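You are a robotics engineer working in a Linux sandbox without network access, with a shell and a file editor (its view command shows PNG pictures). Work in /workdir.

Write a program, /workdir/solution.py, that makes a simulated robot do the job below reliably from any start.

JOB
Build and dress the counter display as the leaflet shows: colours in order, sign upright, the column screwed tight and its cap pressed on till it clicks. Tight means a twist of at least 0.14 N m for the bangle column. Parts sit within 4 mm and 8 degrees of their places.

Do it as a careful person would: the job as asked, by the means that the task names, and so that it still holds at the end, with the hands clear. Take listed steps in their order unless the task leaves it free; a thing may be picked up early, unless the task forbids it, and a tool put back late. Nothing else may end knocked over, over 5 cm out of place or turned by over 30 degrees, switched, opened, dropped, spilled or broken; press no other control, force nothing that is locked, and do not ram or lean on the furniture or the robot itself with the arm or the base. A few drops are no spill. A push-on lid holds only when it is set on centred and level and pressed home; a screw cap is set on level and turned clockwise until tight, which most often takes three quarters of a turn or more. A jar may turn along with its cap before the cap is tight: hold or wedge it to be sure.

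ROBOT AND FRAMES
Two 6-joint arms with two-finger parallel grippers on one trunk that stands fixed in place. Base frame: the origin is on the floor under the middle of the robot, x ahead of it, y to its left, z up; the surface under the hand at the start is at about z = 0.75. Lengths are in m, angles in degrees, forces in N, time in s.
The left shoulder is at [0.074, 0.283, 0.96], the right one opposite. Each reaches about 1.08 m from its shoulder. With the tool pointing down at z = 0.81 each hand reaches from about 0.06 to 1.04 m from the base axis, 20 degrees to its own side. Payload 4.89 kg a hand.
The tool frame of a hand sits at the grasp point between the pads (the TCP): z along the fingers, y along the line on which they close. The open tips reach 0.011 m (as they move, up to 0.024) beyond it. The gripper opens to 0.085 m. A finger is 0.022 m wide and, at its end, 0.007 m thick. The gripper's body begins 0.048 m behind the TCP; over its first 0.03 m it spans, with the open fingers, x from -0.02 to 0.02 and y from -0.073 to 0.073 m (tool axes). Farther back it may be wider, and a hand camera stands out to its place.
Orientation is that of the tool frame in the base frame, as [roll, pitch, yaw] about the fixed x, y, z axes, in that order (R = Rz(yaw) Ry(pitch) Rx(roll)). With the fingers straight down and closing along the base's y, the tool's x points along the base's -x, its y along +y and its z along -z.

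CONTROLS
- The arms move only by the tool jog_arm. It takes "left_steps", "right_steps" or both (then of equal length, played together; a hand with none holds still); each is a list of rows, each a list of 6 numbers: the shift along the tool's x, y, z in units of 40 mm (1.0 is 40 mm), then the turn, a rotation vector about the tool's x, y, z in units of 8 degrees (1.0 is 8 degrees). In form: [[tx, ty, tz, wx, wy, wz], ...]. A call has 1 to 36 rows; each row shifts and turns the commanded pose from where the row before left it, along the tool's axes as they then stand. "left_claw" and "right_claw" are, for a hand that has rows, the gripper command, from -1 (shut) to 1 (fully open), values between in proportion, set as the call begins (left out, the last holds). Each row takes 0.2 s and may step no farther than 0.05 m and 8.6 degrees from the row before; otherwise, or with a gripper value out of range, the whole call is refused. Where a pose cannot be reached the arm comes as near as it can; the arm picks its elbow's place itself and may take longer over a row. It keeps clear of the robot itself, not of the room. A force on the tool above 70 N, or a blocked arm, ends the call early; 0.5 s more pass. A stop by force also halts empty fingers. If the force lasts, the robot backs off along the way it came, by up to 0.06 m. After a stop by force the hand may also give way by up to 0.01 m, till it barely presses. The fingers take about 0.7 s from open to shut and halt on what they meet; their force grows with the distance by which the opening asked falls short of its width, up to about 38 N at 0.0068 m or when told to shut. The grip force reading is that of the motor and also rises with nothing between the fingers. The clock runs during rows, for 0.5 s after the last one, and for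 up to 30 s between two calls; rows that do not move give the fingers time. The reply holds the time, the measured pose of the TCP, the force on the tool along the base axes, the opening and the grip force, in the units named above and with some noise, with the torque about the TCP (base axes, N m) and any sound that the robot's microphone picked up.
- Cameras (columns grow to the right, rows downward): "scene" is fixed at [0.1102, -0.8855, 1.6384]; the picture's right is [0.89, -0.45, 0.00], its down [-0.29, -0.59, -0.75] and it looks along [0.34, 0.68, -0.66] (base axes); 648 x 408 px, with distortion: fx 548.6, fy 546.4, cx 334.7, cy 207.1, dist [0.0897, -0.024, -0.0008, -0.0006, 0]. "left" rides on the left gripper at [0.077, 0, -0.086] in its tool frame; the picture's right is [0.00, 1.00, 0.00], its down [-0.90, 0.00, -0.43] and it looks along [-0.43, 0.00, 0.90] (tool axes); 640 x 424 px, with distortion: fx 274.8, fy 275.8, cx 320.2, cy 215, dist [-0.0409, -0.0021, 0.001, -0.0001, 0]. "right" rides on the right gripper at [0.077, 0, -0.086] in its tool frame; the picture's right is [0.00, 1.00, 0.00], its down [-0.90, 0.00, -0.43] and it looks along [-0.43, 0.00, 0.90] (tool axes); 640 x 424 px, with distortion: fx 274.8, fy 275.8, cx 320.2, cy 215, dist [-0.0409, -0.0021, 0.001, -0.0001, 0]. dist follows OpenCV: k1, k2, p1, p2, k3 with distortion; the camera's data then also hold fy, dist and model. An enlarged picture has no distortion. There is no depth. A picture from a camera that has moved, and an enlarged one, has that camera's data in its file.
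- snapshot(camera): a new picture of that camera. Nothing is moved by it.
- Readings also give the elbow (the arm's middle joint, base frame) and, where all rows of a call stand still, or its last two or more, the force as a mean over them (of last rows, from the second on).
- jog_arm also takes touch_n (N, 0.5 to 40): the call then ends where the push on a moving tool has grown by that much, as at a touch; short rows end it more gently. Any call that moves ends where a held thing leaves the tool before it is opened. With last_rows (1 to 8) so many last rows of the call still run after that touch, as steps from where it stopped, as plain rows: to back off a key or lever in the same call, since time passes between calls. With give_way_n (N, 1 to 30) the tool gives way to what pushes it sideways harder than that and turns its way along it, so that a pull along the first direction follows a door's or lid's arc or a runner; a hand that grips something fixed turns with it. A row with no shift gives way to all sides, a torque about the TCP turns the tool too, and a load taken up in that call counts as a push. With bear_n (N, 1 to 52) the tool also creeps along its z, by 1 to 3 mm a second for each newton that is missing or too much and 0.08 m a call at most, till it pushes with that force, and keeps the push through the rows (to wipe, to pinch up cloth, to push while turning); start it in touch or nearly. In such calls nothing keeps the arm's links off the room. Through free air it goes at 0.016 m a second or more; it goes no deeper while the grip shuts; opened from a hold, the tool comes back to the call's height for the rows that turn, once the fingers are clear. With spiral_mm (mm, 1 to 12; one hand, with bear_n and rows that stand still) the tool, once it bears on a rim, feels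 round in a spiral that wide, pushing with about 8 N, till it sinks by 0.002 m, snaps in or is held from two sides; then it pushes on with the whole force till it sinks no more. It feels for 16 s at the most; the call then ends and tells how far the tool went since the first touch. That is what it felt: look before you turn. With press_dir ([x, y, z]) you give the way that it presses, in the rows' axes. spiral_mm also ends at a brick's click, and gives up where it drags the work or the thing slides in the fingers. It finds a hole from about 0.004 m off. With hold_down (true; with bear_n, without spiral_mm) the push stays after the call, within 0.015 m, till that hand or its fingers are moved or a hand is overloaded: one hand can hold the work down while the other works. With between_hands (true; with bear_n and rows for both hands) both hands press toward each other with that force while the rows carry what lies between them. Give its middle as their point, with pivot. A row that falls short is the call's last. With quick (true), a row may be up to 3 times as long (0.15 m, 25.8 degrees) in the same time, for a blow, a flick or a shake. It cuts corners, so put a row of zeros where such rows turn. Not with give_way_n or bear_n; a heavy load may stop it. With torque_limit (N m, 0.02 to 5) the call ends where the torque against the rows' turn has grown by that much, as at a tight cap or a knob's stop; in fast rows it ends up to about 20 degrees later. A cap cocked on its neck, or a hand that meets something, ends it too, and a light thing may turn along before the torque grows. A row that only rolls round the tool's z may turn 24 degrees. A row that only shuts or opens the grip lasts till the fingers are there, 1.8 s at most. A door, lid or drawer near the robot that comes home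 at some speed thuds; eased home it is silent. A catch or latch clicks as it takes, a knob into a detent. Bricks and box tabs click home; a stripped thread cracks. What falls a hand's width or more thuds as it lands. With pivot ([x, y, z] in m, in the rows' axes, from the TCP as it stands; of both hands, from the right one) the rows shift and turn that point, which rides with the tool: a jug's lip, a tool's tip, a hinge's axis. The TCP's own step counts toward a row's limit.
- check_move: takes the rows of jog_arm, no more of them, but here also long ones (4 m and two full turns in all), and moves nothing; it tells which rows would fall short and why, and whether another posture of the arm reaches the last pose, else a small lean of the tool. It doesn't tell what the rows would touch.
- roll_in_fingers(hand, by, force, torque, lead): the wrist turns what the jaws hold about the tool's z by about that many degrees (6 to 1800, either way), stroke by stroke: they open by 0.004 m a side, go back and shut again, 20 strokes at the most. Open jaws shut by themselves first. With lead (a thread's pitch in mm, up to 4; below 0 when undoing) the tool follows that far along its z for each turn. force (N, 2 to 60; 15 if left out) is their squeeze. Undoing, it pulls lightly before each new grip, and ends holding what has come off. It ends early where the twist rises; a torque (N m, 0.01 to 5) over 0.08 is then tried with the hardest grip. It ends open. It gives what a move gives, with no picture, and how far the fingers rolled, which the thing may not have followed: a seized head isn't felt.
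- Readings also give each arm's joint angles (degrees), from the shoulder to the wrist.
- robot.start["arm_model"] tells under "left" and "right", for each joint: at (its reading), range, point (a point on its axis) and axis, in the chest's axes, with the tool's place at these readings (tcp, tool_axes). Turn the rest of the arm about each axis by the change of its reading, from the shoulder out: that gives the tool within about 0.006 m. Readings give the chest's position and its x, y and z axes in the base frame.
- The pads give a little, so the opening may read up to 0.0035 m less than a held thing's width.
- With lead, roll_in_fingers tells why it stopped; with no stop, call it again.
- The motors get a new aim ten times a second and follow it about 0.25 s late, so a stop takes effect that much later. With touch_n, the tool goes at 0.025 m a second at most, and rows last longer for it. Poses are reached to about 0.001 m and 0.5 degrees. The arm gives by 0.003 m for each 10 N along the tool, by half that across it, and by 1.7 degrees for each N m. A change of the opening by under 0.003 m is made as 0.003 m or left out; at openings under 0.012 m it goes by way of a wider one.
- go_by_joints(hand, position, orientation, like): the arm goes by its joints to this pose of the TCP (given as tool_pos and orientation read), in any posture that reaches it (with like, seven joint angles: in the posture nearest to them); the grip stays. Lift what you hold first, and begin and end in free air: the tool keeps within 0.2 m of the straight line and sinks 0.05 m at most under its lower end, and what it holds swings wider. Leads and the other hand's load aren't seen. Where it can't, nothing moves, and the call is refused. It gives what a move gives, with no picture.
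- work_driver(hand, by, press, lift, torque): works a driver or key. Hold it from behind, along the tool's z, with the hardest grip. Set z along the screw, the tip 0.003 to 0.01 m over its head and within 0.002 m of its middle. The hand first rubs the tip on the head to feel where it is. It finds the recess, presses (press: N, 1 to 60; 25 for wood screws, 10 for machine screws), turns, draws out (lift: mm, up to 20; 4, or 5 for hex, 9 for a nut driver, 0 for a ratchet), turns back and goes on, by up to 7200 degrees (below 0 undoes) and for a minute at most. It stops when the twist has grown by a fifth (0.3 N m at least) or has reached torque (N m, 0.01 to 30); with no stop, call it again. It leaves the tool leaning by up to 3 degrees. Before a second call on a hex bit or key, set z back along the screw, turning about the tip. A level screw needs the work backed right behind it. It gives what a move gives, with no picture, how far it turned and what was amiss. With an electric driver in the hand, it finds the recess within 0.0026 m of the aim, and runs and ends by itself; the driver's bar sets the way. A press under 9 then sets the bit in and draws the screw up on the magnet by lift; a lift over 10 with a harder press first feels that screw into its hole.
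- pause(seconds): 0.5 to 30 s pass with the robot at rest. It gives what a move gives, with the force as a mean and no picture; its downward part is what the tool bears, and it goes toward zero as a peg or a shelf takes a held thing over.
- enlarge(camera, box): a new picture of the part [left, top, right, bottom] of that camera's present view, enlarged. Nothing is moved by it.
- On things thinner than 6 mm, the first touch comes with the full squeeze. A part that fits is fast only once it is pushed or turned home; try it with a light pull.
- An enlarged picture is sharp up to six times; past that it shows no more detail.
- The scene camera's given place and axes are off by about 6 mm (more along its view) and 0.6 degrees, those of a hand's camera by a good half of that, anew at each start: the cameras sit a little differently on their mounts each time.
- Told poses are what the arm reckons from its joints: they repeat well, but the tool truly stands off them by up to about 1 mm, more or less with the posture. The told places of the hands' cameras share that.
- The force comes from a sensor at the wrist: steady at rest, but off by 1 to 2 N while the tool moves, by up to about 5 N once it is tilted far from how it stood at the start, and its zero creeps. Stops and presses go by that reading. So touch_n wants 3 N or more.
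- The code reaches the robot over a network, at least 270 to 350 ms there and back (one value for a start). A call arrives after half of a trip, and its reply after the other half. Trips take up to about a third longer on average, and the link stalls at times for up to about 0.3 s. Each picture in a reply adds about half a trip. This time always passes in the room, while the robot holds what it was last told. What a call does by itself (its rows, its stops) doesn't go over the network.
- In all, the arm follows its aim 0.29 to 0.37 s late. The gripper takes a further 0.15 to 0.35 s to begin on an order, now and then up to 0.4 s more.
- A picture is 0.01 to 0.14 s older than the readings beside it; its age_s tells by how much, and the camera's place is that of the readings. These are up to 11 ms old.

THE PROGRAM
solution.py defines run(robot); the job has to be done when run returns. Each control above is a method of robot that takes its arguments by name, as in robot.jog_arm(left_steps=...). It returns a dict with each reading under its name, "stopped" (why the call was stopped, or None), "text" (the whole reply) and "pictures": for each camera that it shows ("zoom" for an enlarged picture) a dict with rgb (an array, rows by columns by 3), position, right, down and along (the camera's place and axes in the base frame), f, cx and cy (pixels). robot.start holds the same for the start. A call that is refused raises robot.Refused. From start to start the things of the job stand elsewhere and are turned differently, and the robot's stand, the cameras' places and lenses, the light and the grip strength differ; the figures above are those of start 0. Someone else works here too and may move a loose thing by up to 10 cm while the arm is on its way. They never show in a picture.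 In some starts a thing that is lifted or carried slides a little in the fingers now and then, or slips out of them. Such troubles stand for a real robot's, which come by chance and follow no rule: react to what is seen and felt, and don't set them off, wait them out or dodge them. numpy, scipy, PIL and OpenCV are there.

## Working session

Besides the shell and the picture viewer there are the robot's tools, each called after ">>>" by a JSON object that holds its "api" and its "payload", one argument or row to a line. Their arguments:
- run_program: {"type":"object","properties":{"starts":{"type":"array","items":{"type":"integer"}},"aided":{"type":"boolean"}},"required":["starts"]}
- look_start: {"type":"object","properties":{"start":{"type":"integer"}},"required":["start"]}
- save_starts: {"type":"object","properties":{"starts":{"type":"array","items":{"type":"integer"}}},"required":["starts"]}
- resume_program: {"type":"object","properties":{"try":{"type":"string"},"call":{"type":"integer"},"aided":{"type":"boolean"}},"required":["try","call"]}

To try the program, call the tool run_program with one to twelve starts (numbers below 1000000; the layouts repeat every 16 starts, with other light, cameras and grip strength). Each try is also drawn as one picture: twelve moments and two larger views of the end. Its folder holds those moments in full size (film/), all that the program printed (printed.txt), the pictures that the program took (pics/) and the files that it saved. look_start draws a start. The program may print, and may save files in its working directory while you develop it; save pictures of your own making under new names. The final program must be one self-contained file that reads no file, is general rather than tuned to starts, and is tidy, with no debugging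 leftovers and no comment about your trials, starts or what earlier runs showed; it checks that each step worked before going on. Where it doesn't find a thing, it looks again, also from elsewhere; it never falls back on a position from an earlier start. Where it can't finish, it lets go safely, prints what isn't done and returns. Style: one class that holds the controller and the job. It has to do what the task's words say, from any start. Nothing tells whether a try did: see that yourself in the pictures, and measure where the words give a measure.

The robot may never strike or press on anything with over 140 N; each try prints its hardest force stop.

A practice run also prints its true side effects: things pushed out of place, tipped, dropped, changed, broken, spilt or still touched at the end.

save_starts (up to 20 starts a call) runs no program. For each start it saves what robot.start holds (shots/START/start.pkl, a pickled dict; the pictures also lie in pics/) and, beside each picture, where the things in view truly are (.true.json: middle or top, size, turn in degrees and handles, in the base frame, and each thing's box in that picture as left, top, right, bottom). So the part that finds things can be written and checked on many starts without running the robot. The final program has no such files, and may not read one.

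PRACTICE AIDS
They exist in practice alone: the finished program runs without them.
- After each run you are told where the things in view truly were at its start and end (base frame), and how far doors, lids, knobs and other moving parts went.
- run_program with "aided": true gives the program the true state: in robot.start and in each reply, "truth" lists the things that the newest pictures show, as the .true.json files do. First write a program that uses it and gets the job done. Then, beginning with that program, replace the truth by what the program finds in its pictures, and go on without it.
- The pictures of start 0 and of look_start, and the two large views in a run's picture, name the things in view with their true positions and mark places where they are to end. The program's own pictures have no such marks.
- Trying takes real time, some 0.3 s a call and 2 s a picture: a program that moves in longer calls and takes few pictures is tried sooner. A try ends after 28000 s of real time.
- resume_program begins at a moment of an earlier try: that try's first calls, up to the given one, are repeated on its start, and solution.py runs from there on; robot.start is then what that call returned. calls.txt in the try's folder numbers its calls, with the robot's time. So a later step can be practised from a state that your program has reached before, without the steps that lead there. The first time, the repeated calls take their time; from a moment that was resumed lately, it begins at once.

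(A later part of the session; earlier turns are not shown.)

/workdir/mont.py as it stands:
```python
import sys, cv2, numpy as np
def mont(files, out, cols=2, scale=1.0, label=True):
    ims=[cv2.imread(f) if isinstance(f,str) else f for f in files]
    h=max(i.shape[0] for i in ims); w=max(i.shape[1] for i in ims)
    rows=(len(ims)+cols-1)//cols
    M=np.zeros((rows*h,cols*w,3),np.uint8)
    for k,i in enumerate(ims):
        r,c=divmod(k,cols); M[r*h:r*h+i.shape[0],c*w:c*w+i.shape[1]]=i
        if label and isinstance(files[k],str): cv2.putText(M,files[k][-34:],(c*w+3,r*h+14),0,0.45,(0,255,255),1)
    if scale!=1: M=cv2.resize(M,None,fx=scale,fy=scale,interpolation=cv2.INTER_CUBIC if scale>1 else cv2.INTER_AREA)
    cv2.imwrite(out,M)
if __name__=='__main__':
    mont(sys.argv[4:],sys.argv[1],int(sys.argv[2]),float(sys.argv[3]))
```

View /workdir/v/a.png

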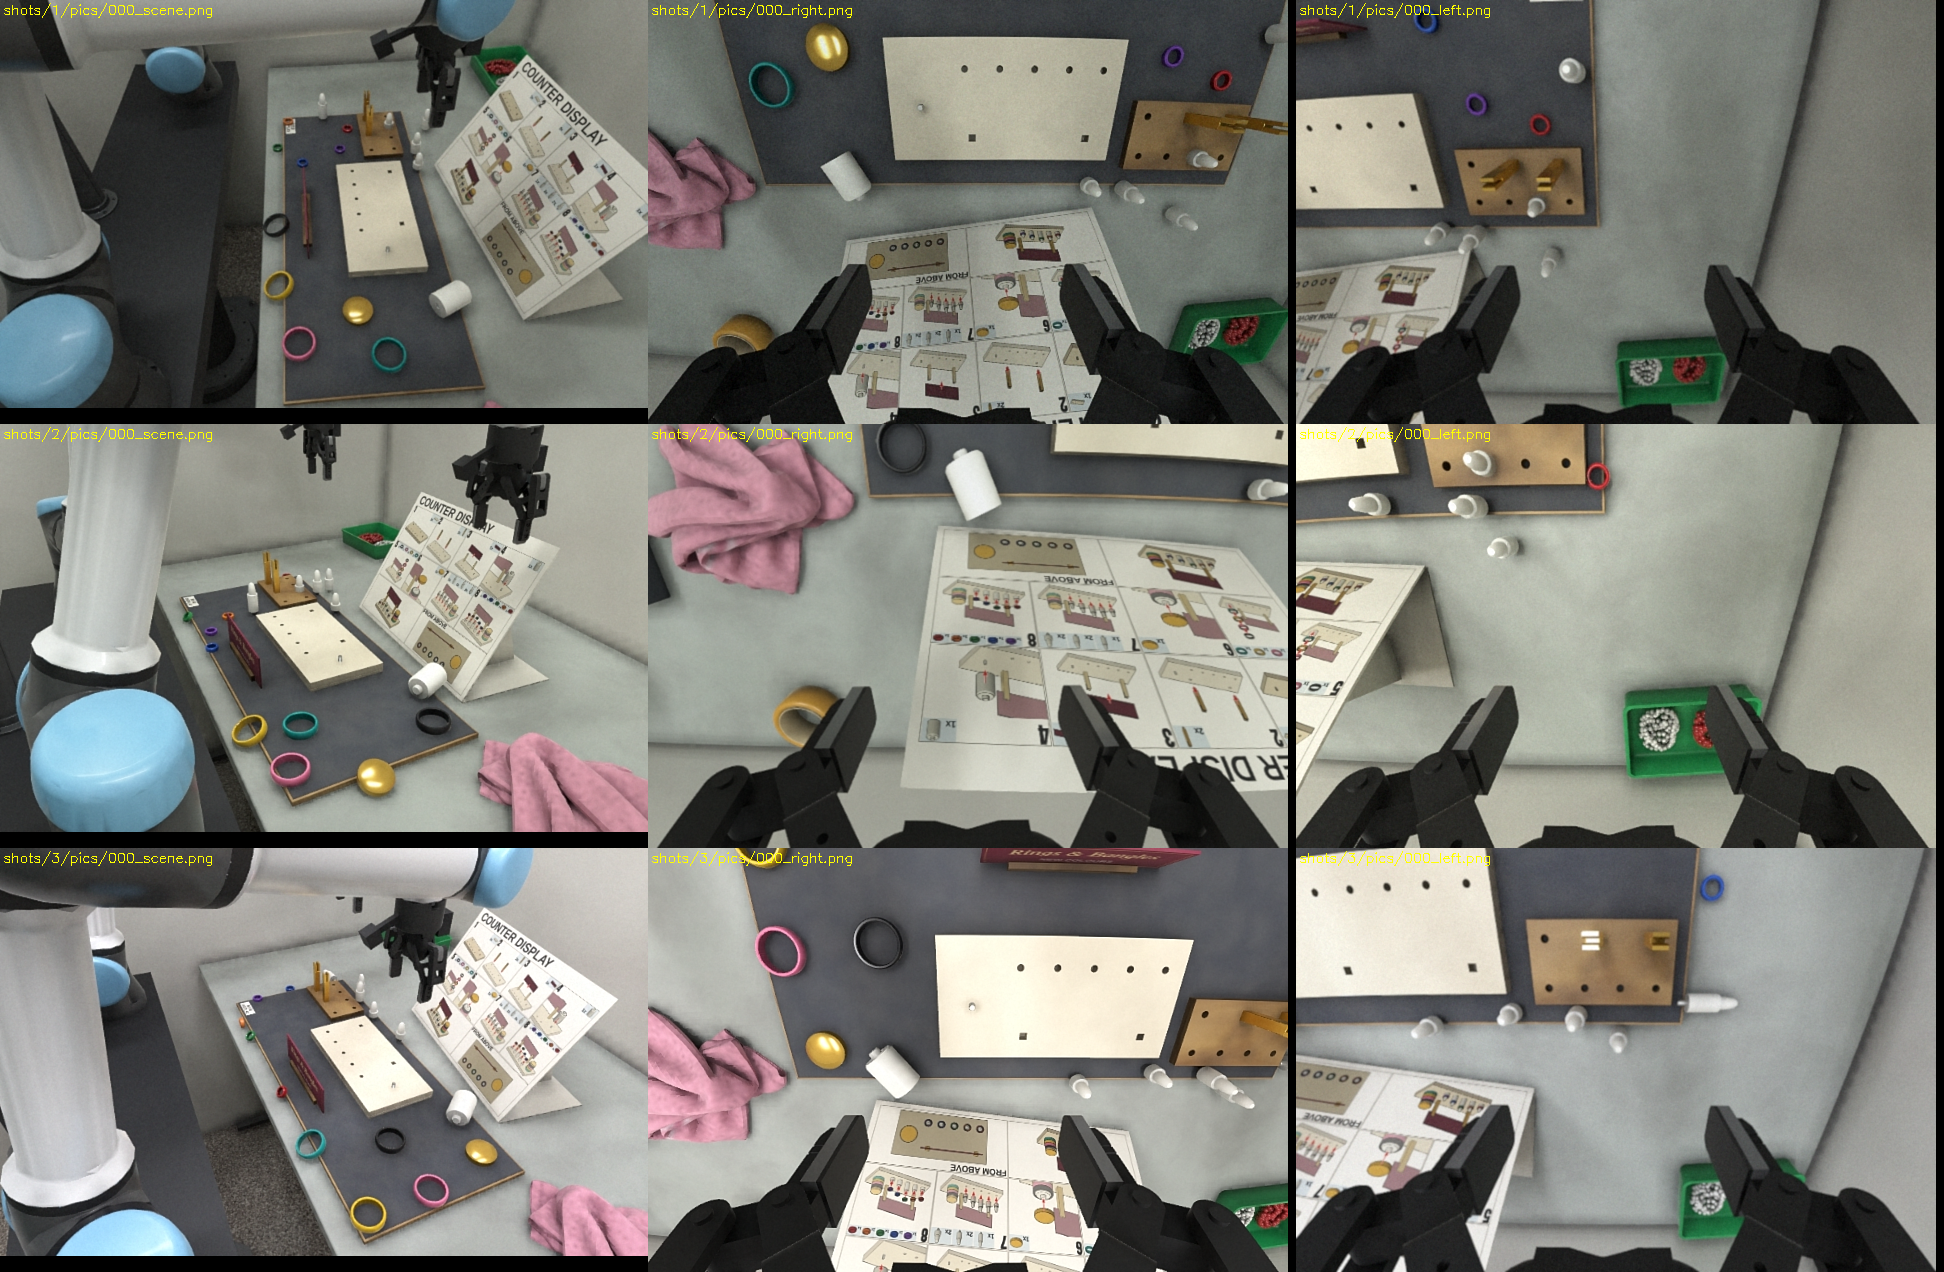

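View /workdir/v/b.png

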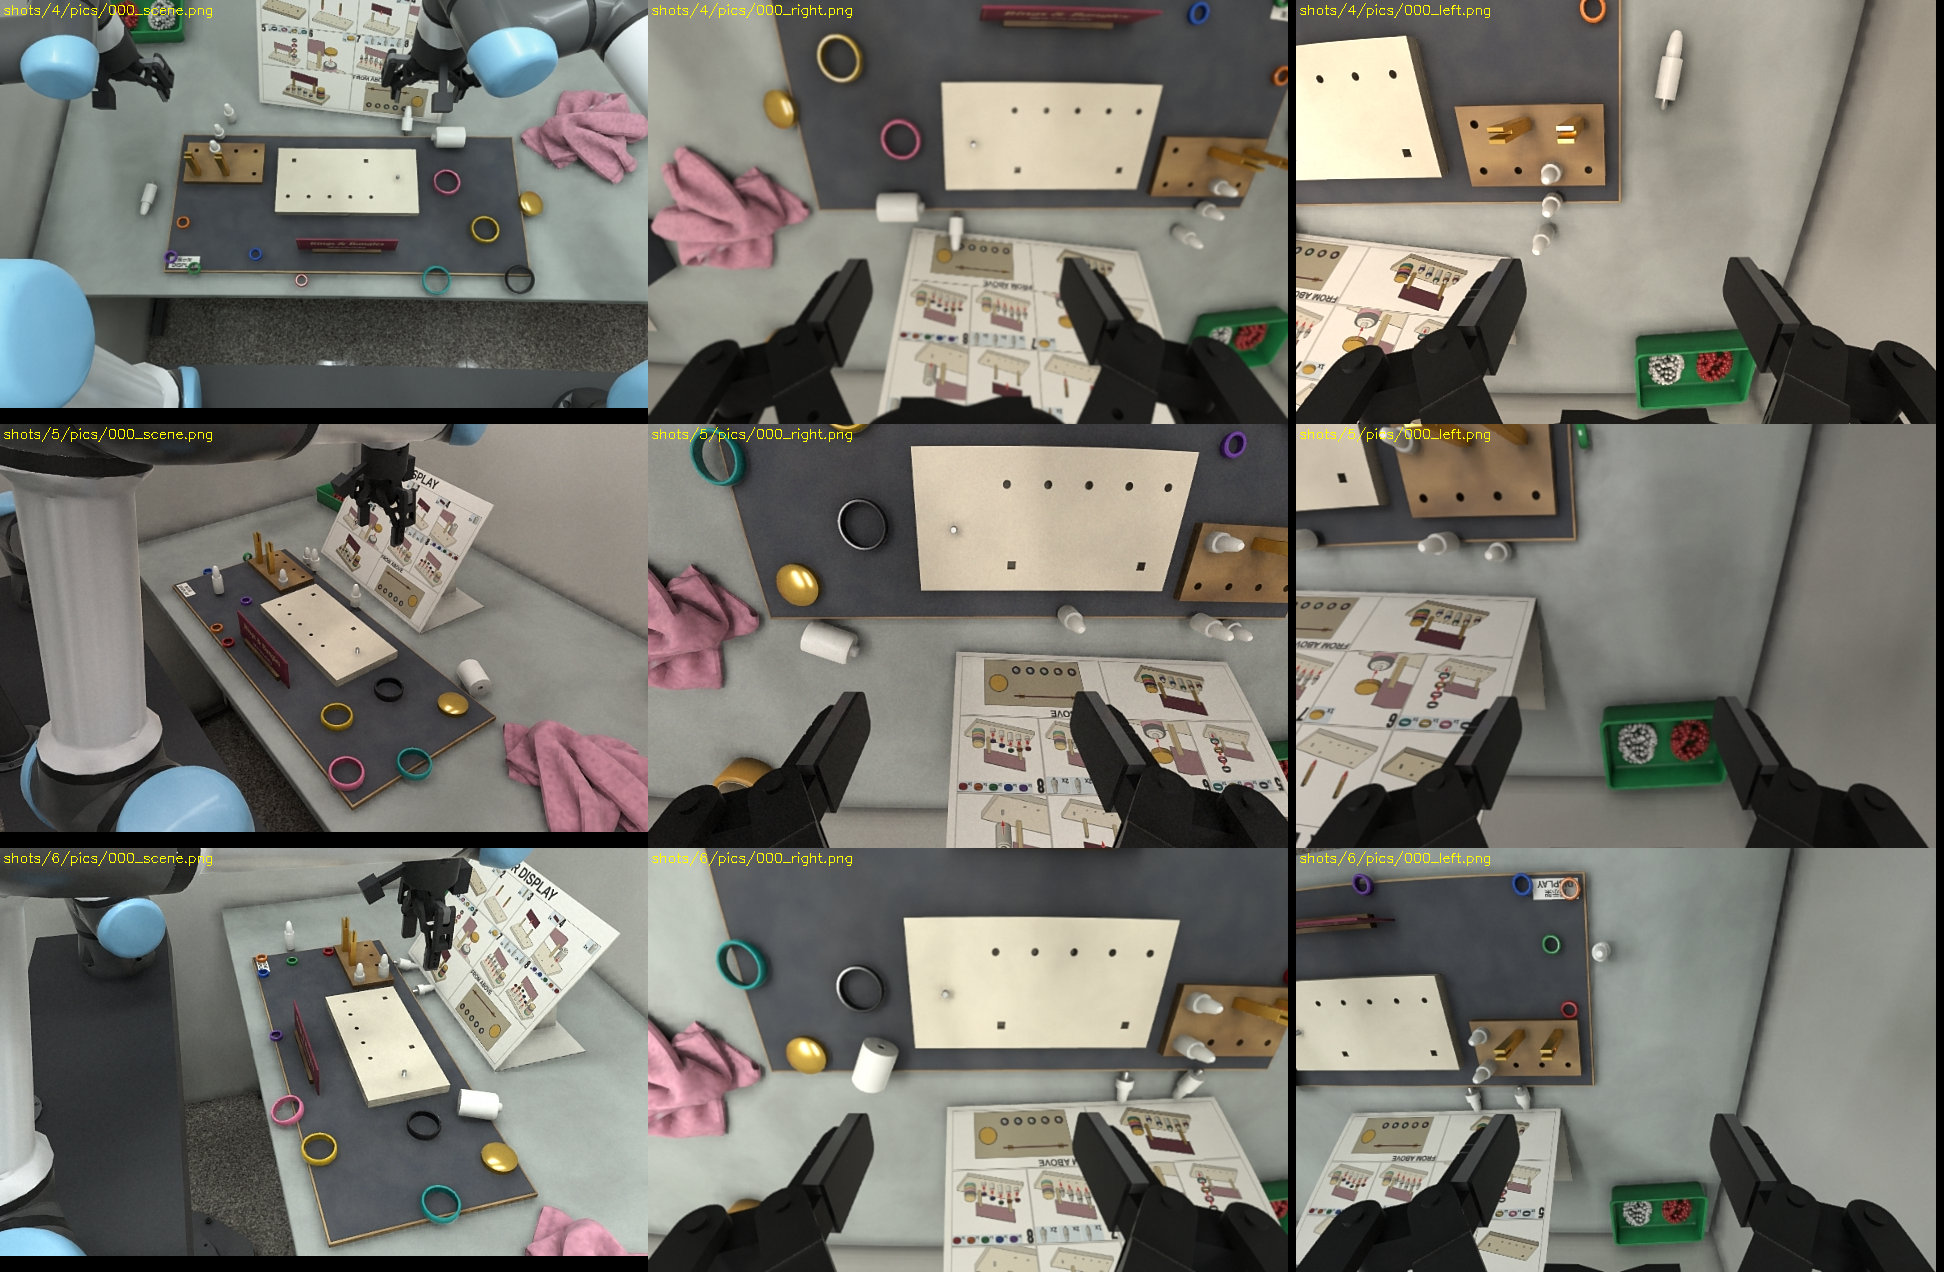

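```bash
cd /workdir; python3 mont.py v/a.png 3 1 shots/{7,8,9}/pics/000_{scene,right,left}.png; python3 mont.py v/b.png 3 1 shots/{10,11,12}/pics/000_{scene,right,left}.png; python3 mont.py v/c.png 3 1 shots/{13,14,15}/pics/000_{scene,right,left}.png
python3 - <<'E'
import json
for s in range(16):
    T={}
    for c in ('scene','left','right'):
        for t in json.load(open(f'shots/{s}/pics/000_{c}.true.json'))['things']:
            T[(t['name'],tuple(t['centre']))]=t
    print('start',s)
    for k in sorted(T):
        t=T[k]; print('   ',t['name'][:14],t['centre'],t['yaw'],t['tilt'], {a:b for a,b in t.items() if a not in('name','centre','yaw','tilt','size','box','foot_top_z')} or '')
E
```

```text
start 0
    display sign [0.495, 0.05, 0.794] -90.0 0 
    medium ring po [0.758, 0.106, 0.795] -136.0 0 
    medium ring po [0.784, 0.223, 0.766] 24.0 112 
    resin ring [0.414, 0.202, 0.755] -85.0 180 
    resin ring [0.517, 0.189, 0.767] -147.0 0 
    resin ring [0.634, 0.43, 0.761] 22.0 34 
    resin ring [0.695, 0.439, 0.755] 180.0 0 
    resin ring [0.778, 0.412, 0.755] -86.0 0 
    short ring pos [0.66, 0.251, 0.79] -90.0 0 
    short ring pos [0.754, 0.304, 0.788] 121.0 0 
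    sign holder [0.66, 0.31, 0.812] -90.0 0 
    sign holder [0.66, 0.37, 0.812] -90.0 0 
    small resin ba [0.461, -0.165, 0.769] -129.0 0 
    small resin ba [0.54, -0.302, 0.769] 76.0 0 
    small resin ba [0.62, -0.26, 0.769] -90.0 0 
    tall ring post [0.527, 0.34, 0.802] -154.0 0 
start 1
    display sign [0.345, -0.05, 0.794] -90.0 0 
    medium ring po [0.614, 0.139, 0.795] 172.0 0 
    medium ring po [0.662, 0.243, 0.783] -33.0 0 
    resin ring [0.281, 0.205, 0.755] 6.0 0 
    resin ring [0.31, 0.294, 0.767] -97.0 0 
    resin ring [0.342, 0.129, 0.767] -161.0 0 
    resin ring [0.435, 0.171, 0.767] -141.0 0 
    resin ring [0.461, 0.249, 0.767] 97.0 0 
    short ring pos [0.565, 0.237, 0.79] -90.0 0 
    short ring pos [0.609, 0.084, 0.788] -131.0 0 
    sign holder [0.51, 0.21, 0.812] -90.0 0 
    sign holder [0.51, 0.27, 0.812] -90.0 0 
    small resin ba [0.287, -0.209, 0.766] -84.0 20 
    small resin ba [0.322, -0.328, 0.769] 116.0 0 
    small resin ba [0.47, -0.36, 0.769] -90.0 0 
    tall ring post [0.401, 0.299, 0.802] 77.0 0 
start 2
    display sign [0.295, 0.05, 0.794] -90.0 0 
    medium ring po [0.556, 0.277, 0.795] -70.0 0 
    medium ring po [0.6, 0.302, 0.783] 150.0 0 
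    resin ring [0.239, 0.298, 0.763] 60.0 47 
    resin ring [0.251, 0.127, 0.767] 131.0 0 
    resin ring [0.267, 0.196, 0.767] 141.0 0 
    resin ring [0.32, 0.251, 0.767] 142.0 0 
    resin ring [0.527, 0.413, 0.767] -71.0 0 
    short ring pos [0.515, 0.294, 0.79] -75.0 0 
    short ring pos [0.55, 0.163, 0.788] -84.0 0 
    sign holder [0.46, 0.31, 0.812] -90.0 0 
    sign holder [0.46, 0.37, 0.812] -90.0 0 
    small resin ba [0.238, -0.159, 0.767] -93.0 21 
    small resin ba [0.263, -0.27, 0.769] -11.0 0 
    small resin ba [0.314, -0.186, 0.769] -89.0 0 
    tall ring post [0.378, 0.242, 0.802] -167.0 0 
start 3
    display sign [0.395, 0.0, 0.794] -90.0 0 
    medium ring po [0.648, 0.234, 0.795] -13.0 0 
    medium ring po [0.678, 0.285, 0.783] 169.0 0 
    resin ring [0.333, 0.271, 0.763] -94.0 90 
    resin ring [0.337, 0.21, 0.762] 121.0 39 
    resin ring [0.339, -0.008, 0.763] 27.0 49 
    resin ring [0.402, 0.359, 0.767] 69.0 0 
    resin ring [0.506, 0.389, 0.755] 5.0 0 
    short ring pos [0.645, 0.152, 0.788] -3.0 0 
    short ring pos [0.661, 0.045, 0.788] 10.0 0 
    sign holder [0.56, 0.26, 0.812] -90.0 0 
    sign holder [0.56, 0.32, 0.812] -90.0 0 
    small resin ba [0.34, -0.166, 0.767] 115.0 23 
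    small resin ba [0.369, -0.336, 0.769] 136.0 0 
    small resin ba [0.486, -0.34, 0.769] -135.0 0 
    tall ring post [0.635, 0.399, 0.763] 0.0 96 
start 4
    display sign [0.395, 0.0, 0.794] -90.0 0 
    medium ring po [0.699, -0.136, 0.771] 93.0 57 
    medium ring po [0.707, 0.265, 0.783] -94.0 0 
    resin ring [0.33, 0.091, 0.755] 109.0 0 
    resin ring [0.351, 0.307, 0.767] 121.0 0 
    resin ring [0.374, 0.357, 0.767] 52.0 0 
    resin ring [0.381, 0.186, 0.767] -135.0 0 
    resin ring [0.449, 0.341, 0.767] 178.0 0 
    short ring pos [0.615, 0.287, 0.79] -90.0 0 
    short ring pos [0.656, 0.283, 0.788] 34.0 0 
    sign holder [0.56, 0.26, 0.812] -90.0 0 
    sign holder [0.56, 0.32, 0.812] -90.0 0 
    small resin ba [0.332, -0.18, 0.765] -91.0 17 
    small resin ba [0.439, -0.285, 0.769] 39.0 0 
    small resin ba [0.546, -0.214, 0.769] 103.0 0 
    tall ring post [0.507, 0.424, 0.762] -98.0 90 
start 5
    display sign [0.345, 0.0, 0.794] -90.0 0 
    medium ring po [0.603, 0.036, 0.795] -119.0 0 
    medium ring po [0.613, 0.22, 0.795] 177.0 0 
    resin ring [0.308, 0.085, 0.767] -36.0 0 
    resin ring [0.309, 0.143, 0.767] 146.0 0 
    resin ring [0.395, 0.385, 0.755] 16.0 0 
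    resin ring [0.408, 0.199, 0.767] -112.0 0 
    resin ring [0.506, 0.383, 0.763] -172.0 90 
    short ring pos [0.51, 0.201, 0.79] -90.0 0 
    short ring pos [0.626, 0.277, 0.776] 129.0 0 
    sign holder [0.51, 0.26, 0.812] -90.0 0 
    sign holder [0.51, 0.32, 0.812] -90.0 0 
    small resin ba [0.32, -0.32, 0.769] -76.0 0 
    small resin ba [0.375, -0.215, 0.769] -90.0 0 
    small resin ba [0.42, -0.368, 0.769] -18.0 0 
    tall ring post [0.371, 0.262, 0.802] 36.0 0 
start 6
    display sign [0.395, 0.05, 0.794] -90.0 0 
    medium ring po [0.615, 0.251, 0.797] -90.0 0 
    medium ring po [0.685, 0.292, 0.766] -29.0 111 
    resin ring [0.35, 0.121, 0.767] 160.0 0 
    resin ring [0.36, 0.339, 0.767] 173.0 0 
    resin ring [0.366, 0.4, 0.767] -15.0 0 
    resin ring [0.433, 0.37, 0.767] 18.0 0 
    resin ring [0.525, 0.388, 0.767] 76.0 0 
    short ring pos [0.56, 0.251, 0.79] -90.0 0 
    short ring pos [0.691, 0.199, 0.761] 94.0 90 
    sign holder [0.56, 0.31, 0.812] -90.0 0 
    sign holder [0.56, 0.37, 0.812] -90.0 0 
    small resin ba [0.335, -0.073, 0.766] -3.0 19 
    small resin ba [0.368, -0.167, 0.769] -108.0 0 
    small resin ba [0.515, -0.305, 0.769] 92.0 0 
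    tall ring post [0.442, 0.44, 0.79] -171.0 0 
start 7
    display sign [0.545, 0.0, 0.794] -90.0 0 
    medium ring po [0.8, 0.225, 0.795] -107.0 0 
    medium ring po [0.865, 0.278, 0.783] -153.0 0 
    resin ring [0.47, 0.156, 0.755] 24.0 180 
    resin ring [0.489, -0.082, 0.763] 114.0 48 
    resin ring [0.561, 0.304, 0.767] -13.0 0 
    resin ring [0.605, 0.258, 0.767] 48.0 0 
    resin ring [0.693, 0.385, 0.755] -88.0 0 
    short ring pos [0.799, 0.091, 0.788] 11.0 0 
    short ring pos [0.807, 0.164, 0.788] -167.0 0 
    sign holder [0.71, 0.26, 0.812] -90.0 0 
    sign holder [0.71, 0.32, 0.812] -90.0 0 
    small resin ba [0.5, -0.225, 0.769] 95.0 0 
    small resin ba [0.517, -0.359, 0.769] 84.0 1 
    small resin ba [0.575, -0.215, 0.769] -90.0 0 
    tall ring post [0.58, 0.35, 0.802] 68.0 0 
start 8
    display sign [0.345, -0.05, 0.794] -90.0 0 
    medium ring po [0.635, 0.157, 0.766] 106.0 111 
    medium ring po [0.657, 0.215, 0.783] 89.0 0 
    resin ring [0.27, 0.136, 0.755] 86.0 180 
    resin ring [0.288, 0.255, 0.763] 165.0 43 
    resin ring [0.362, 0.302, 0.767] -70.0 0 
    resin ring [0.426, 0.233, 0.767] 176.0 0 
    resin ring [0.443, 0.315, 0.767] 23.0 0 
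    short ring pos [0.599, 0.013, 0.788] 76.0 0 
    short ring pos [0.62, 0.113, 0.776] -8.0 0 
    sign holder [0.51, 0.21, 0.812] -90.0 0 
    sign holder [0.51, 0.27, 0.812] -90.0 0 
    small resin ba [0.328, -0.423, 0.768] -86.0 25 
    small resin ba [0.442, -0.367, 0.769] 123.0 0 
    small resin ba [0.49, -0.257, 0.769] -155.0 0 
    tall ring post [0.38, 0.102, 0.802] -157.0 0 
start 9
    display sign [0.445, -0.05, 0.794] -90.0 0 
    medium ring po [0.665, 0.194, 0.797] -90.0 0 
    medium ring po [0.72, -0.015, 0.783] -18.0 0 
    resin ring [0.387, -0.008, 0.762] 86.0 38 
    resin ring [0.389, 0.238, 0.763] 56.0 47 
    resin ring [0.536, 0.246, 0.767] 178.0 0 
    resin ring [0.567, 0.179, 0.767] 57.0 0 
    resin ring [0.721, 0.307, 0.763] -103.0 47 
    short ring pos [0.704, 0.098, 0.788] -95.0 0 
    short ring pos [0.712, 0.172, 0.788] -114.0 0 
    sign holder [0.61, 0.21, 0.812] -90.0 0 
    sign holder [0.61, 0.27, 0.812] -90.0 0 
    small resin ba [0.388, -0.157, 0.767] -170.0 21 
    small resin ba [0.468, -0.319, 0.769] 81.0 0 
    small resin ba [0.632, -0.385, 0.769] 141.0 0 
    tall ring post [0.457, 0.212, 0.802] 151.0 0 
start 10
    display sign [0.445, 0.0, 0.794] -90.0 0 
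    medium ring po [0.665, 0.201, 0.797] -90.0 0 
    medium ring po [0.707, 0.285, 0.795] 106.0 0 
    resin ring [0.4, 0.328, 0.767] 54.0 0 
    resin ring [0.449, 0.156, 0.767] 151.0 0 
    resin ring [0.45, 0.306, 0.767] -116.0 0 
    resin ring [0.496, 0.314, 0.767] -15.0 0 
    resin ring [0.631, 0.376, 0.763] 48.0 45 
    short ring pos [0.712, 0.242, 0.788] 111.0 0 
    short ring pos [0.721, 0.148, 0.776] -10.0 0 
    sign holder [0.61, 0.26, 0.812] -90.0 0 
    sign holder [0.61, 0.32, 0.812] -90.0 0 
    small resin ba [0.401, -0.226, 0.769] -92.0 0 
    small resin ba [0.43, -0.34, 0.769] -155.0 0 
    small resin ba [0.533, -0.384, 0.765] -141.0 17 
    tall ring post [0.572, 0.186, 0.802] 101.0 0 
start 11
    display sign [0.395, 0.05, 0.794] -90.0 0 
    medium ring po [0.655, 0.311, 0.795] 48.0 0 
    medium ring po [0.703, 0.219, 0.761] -83.0 90 
    resin ring [0.324, 0.155, 0.755] 6.0 0 
    resin ring [0.331, 0.043, 0.755] 57.0 0 
    resin ring [0.387, 0.372, 0.767] 165.0 0 
    resin ring [0.448, 0.4, 0.767] -95.0 0 
    resin ring [0.493, 0.403, 0.767] 31.0 0 
    short ring pos [0.652, 0.062, 0.788] -126.0 0 
    short ring pos [0.713, 0.295, 0.776] -123.0 0 
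    sign holder [0.56, 0.31, 0.812] -90.0 0 
    sign holder [0.56, 0.37, 0.812] -90.0 0 
    small resin ba [0.331, -0.187, 0.765] -164.0 17 
    small resin ba [0.357, -0.332, 0.764] 2.0 15 
    small resin ba [0.458, -0.304, 0.769] -140.0 0 
    tall ring post [0.511, 0.236, 0.802] 34.0 0 
start 12
    display sign [0.495, -0.05, 0.794] -90.0 0 
    medium ring po [0.752, -0.146, 0.795] -60.0 0 
    medium ring po [0.771, 0.231, 0.783] -132.0 0 
    resin ring [0.431, -0.048, 0.755] 95.0 0 
    resin ring [0.492, 0.296, 0.767] 88.0 0 
    resin ring [0.531, 0.134, 0.767] -72.0 0 
    resin ring [0.549, 0.318, 0.767] 101.0 0 
    resin ring [0.617, 0.241, 0.767] -9.0 0 
    short ring pos [0.715, 0.237, 0.79] -90.0 0 
    short ring pos [0.829, 0.18, 0.762] -87.0 90 
    sign holder [0.66, 0.21, 0.812] -90.0 0 
    sign holder [0.66, 0.27, 0.812] -90.0 0 
    small resin ba [0.452, -0.264, 0.769] 44.0 0 
    small resin ba [0.521, -0.434, 0.765] 80.0 17 
    small resin ba [0.601, -0.423, 0.768] -5.0 25 
    tall ring post [0.537, 0.202, 0.802] 66.0 0 
start 13
    display sign [0.445, -0.05, 0.794] -90.0 0 
    medium ring po [0.701, 0.013, 0.795] 51.0 0 
    medium ring po [0.764, 0.248, 0.761] 89.0 90 
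    resin ring [0.38, 0.248, 0.755] 119.0 0 
    resin ring [0.397, -0.026, 0.767] -107.0 0 
    resin ring [0.413, 0.077, 0.767] 85.0 0 
    resin ring [0.438, 0.31, 0.767] -48.0 0 
    resin ring [0.484, 0.076, 0.767] 93.0 0 
    short ring pos [0.705, 0.065, 0.788] 139.0 0 
    short ring pos [0.75, 0.202, 0.776] -19.0 0 
    sign holder [0.61, 0.21, 0.812] -90.0 0 
    sign holder [0.61, 0.27, 0.812] -90.0 0 
    small resin ba [0.426, -0.273, 0.769] 10.0 0 
    small resin ba [0.506, -0.429, 0.766] -60.0 20 
    small resin ba [0.588, -0.279, 0.769] 143.0 0 
    tall ring post [0.688, 0.339, 0.79] 132.0 0 
start 14
    display sign [0.395, -0.05, 0.794] -90.0 0 
    medium ring po [0.654, 0.082, 0.795] -92.0 0 
    medium ring po [0.703, 0.012, 0.771] -116.0 57 
    resin ring [0.346, 0.13, 0.767] 138.0 0 
    resin ring [0.363, 0.026, 0.767] -2.0 0 
    resin ring [0.388, 0.299, 0.767] -78.0 0 
    resin ring [0.44, 0.119, 0.767] -71.0 0 
    resin ring [0.486, 0.21, 0.767] 3.0 0 
    short ring pos [0.56, 0.151, 0.79] -90.0 0 
    short ring pos [0.693, 0.201, 0.776] 19.0 0 
    sign holder [0.56, 0.21, 0.812] -90.0 0 
    sign holder [0.56, 0.27, 0.812] -90.0 0 
    small resin ba [0.329, -0.24, 0.765] -131.0 16 
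    small resin ba [0.429, -0.342, 0.769] 8.0 0 
    small resin ba [0.486, -0.437, 0.764] -59.0 16 
    tall ring post [0.338, 0.198, 0.79] -24.0 0 
start 15
    display sign [0.395, 0.05, 0.794] -90.0 0 
    medium ring po [0.699, 0.293, 0.783] 48.0 0 
    medium ring po [0.721, 0.139, 0.761] 93.0 90 
    resin ring [0.335, 0.009, 0.761] 105.0 34 
    resin ring [0.421, 0.39, 0.767] -152.0 0 
    resin ring [0.433, 0.183, 0.767] -29.0 0 
    resin ring [0.623, 0.438, 0.755] -67.0 0 
    resin ring [0.658, 0.36, 0.767] 83.0 0 
    short ring pos [0.671, 0.237, 0.776] 7.0 0 
    short ring pos [0.73, 0.081, 0.761] -84.0 103 
    sign holder [0.56, 0.31, 0.812] -90.0 0 
    sign holder [0.56, 0.37, 0.812] -90.0 0 
    small resin ba [0.347, -0.123, 0.769] -71.0 0 
    small resin ba [0.44, -0.28, 0.769] -170.0 0 
    small resin ba [0.501, -0.187, 0.769] 30.0 0 
    tall ring post [0.512, 0.291, 0.802] 80.0 0 
```

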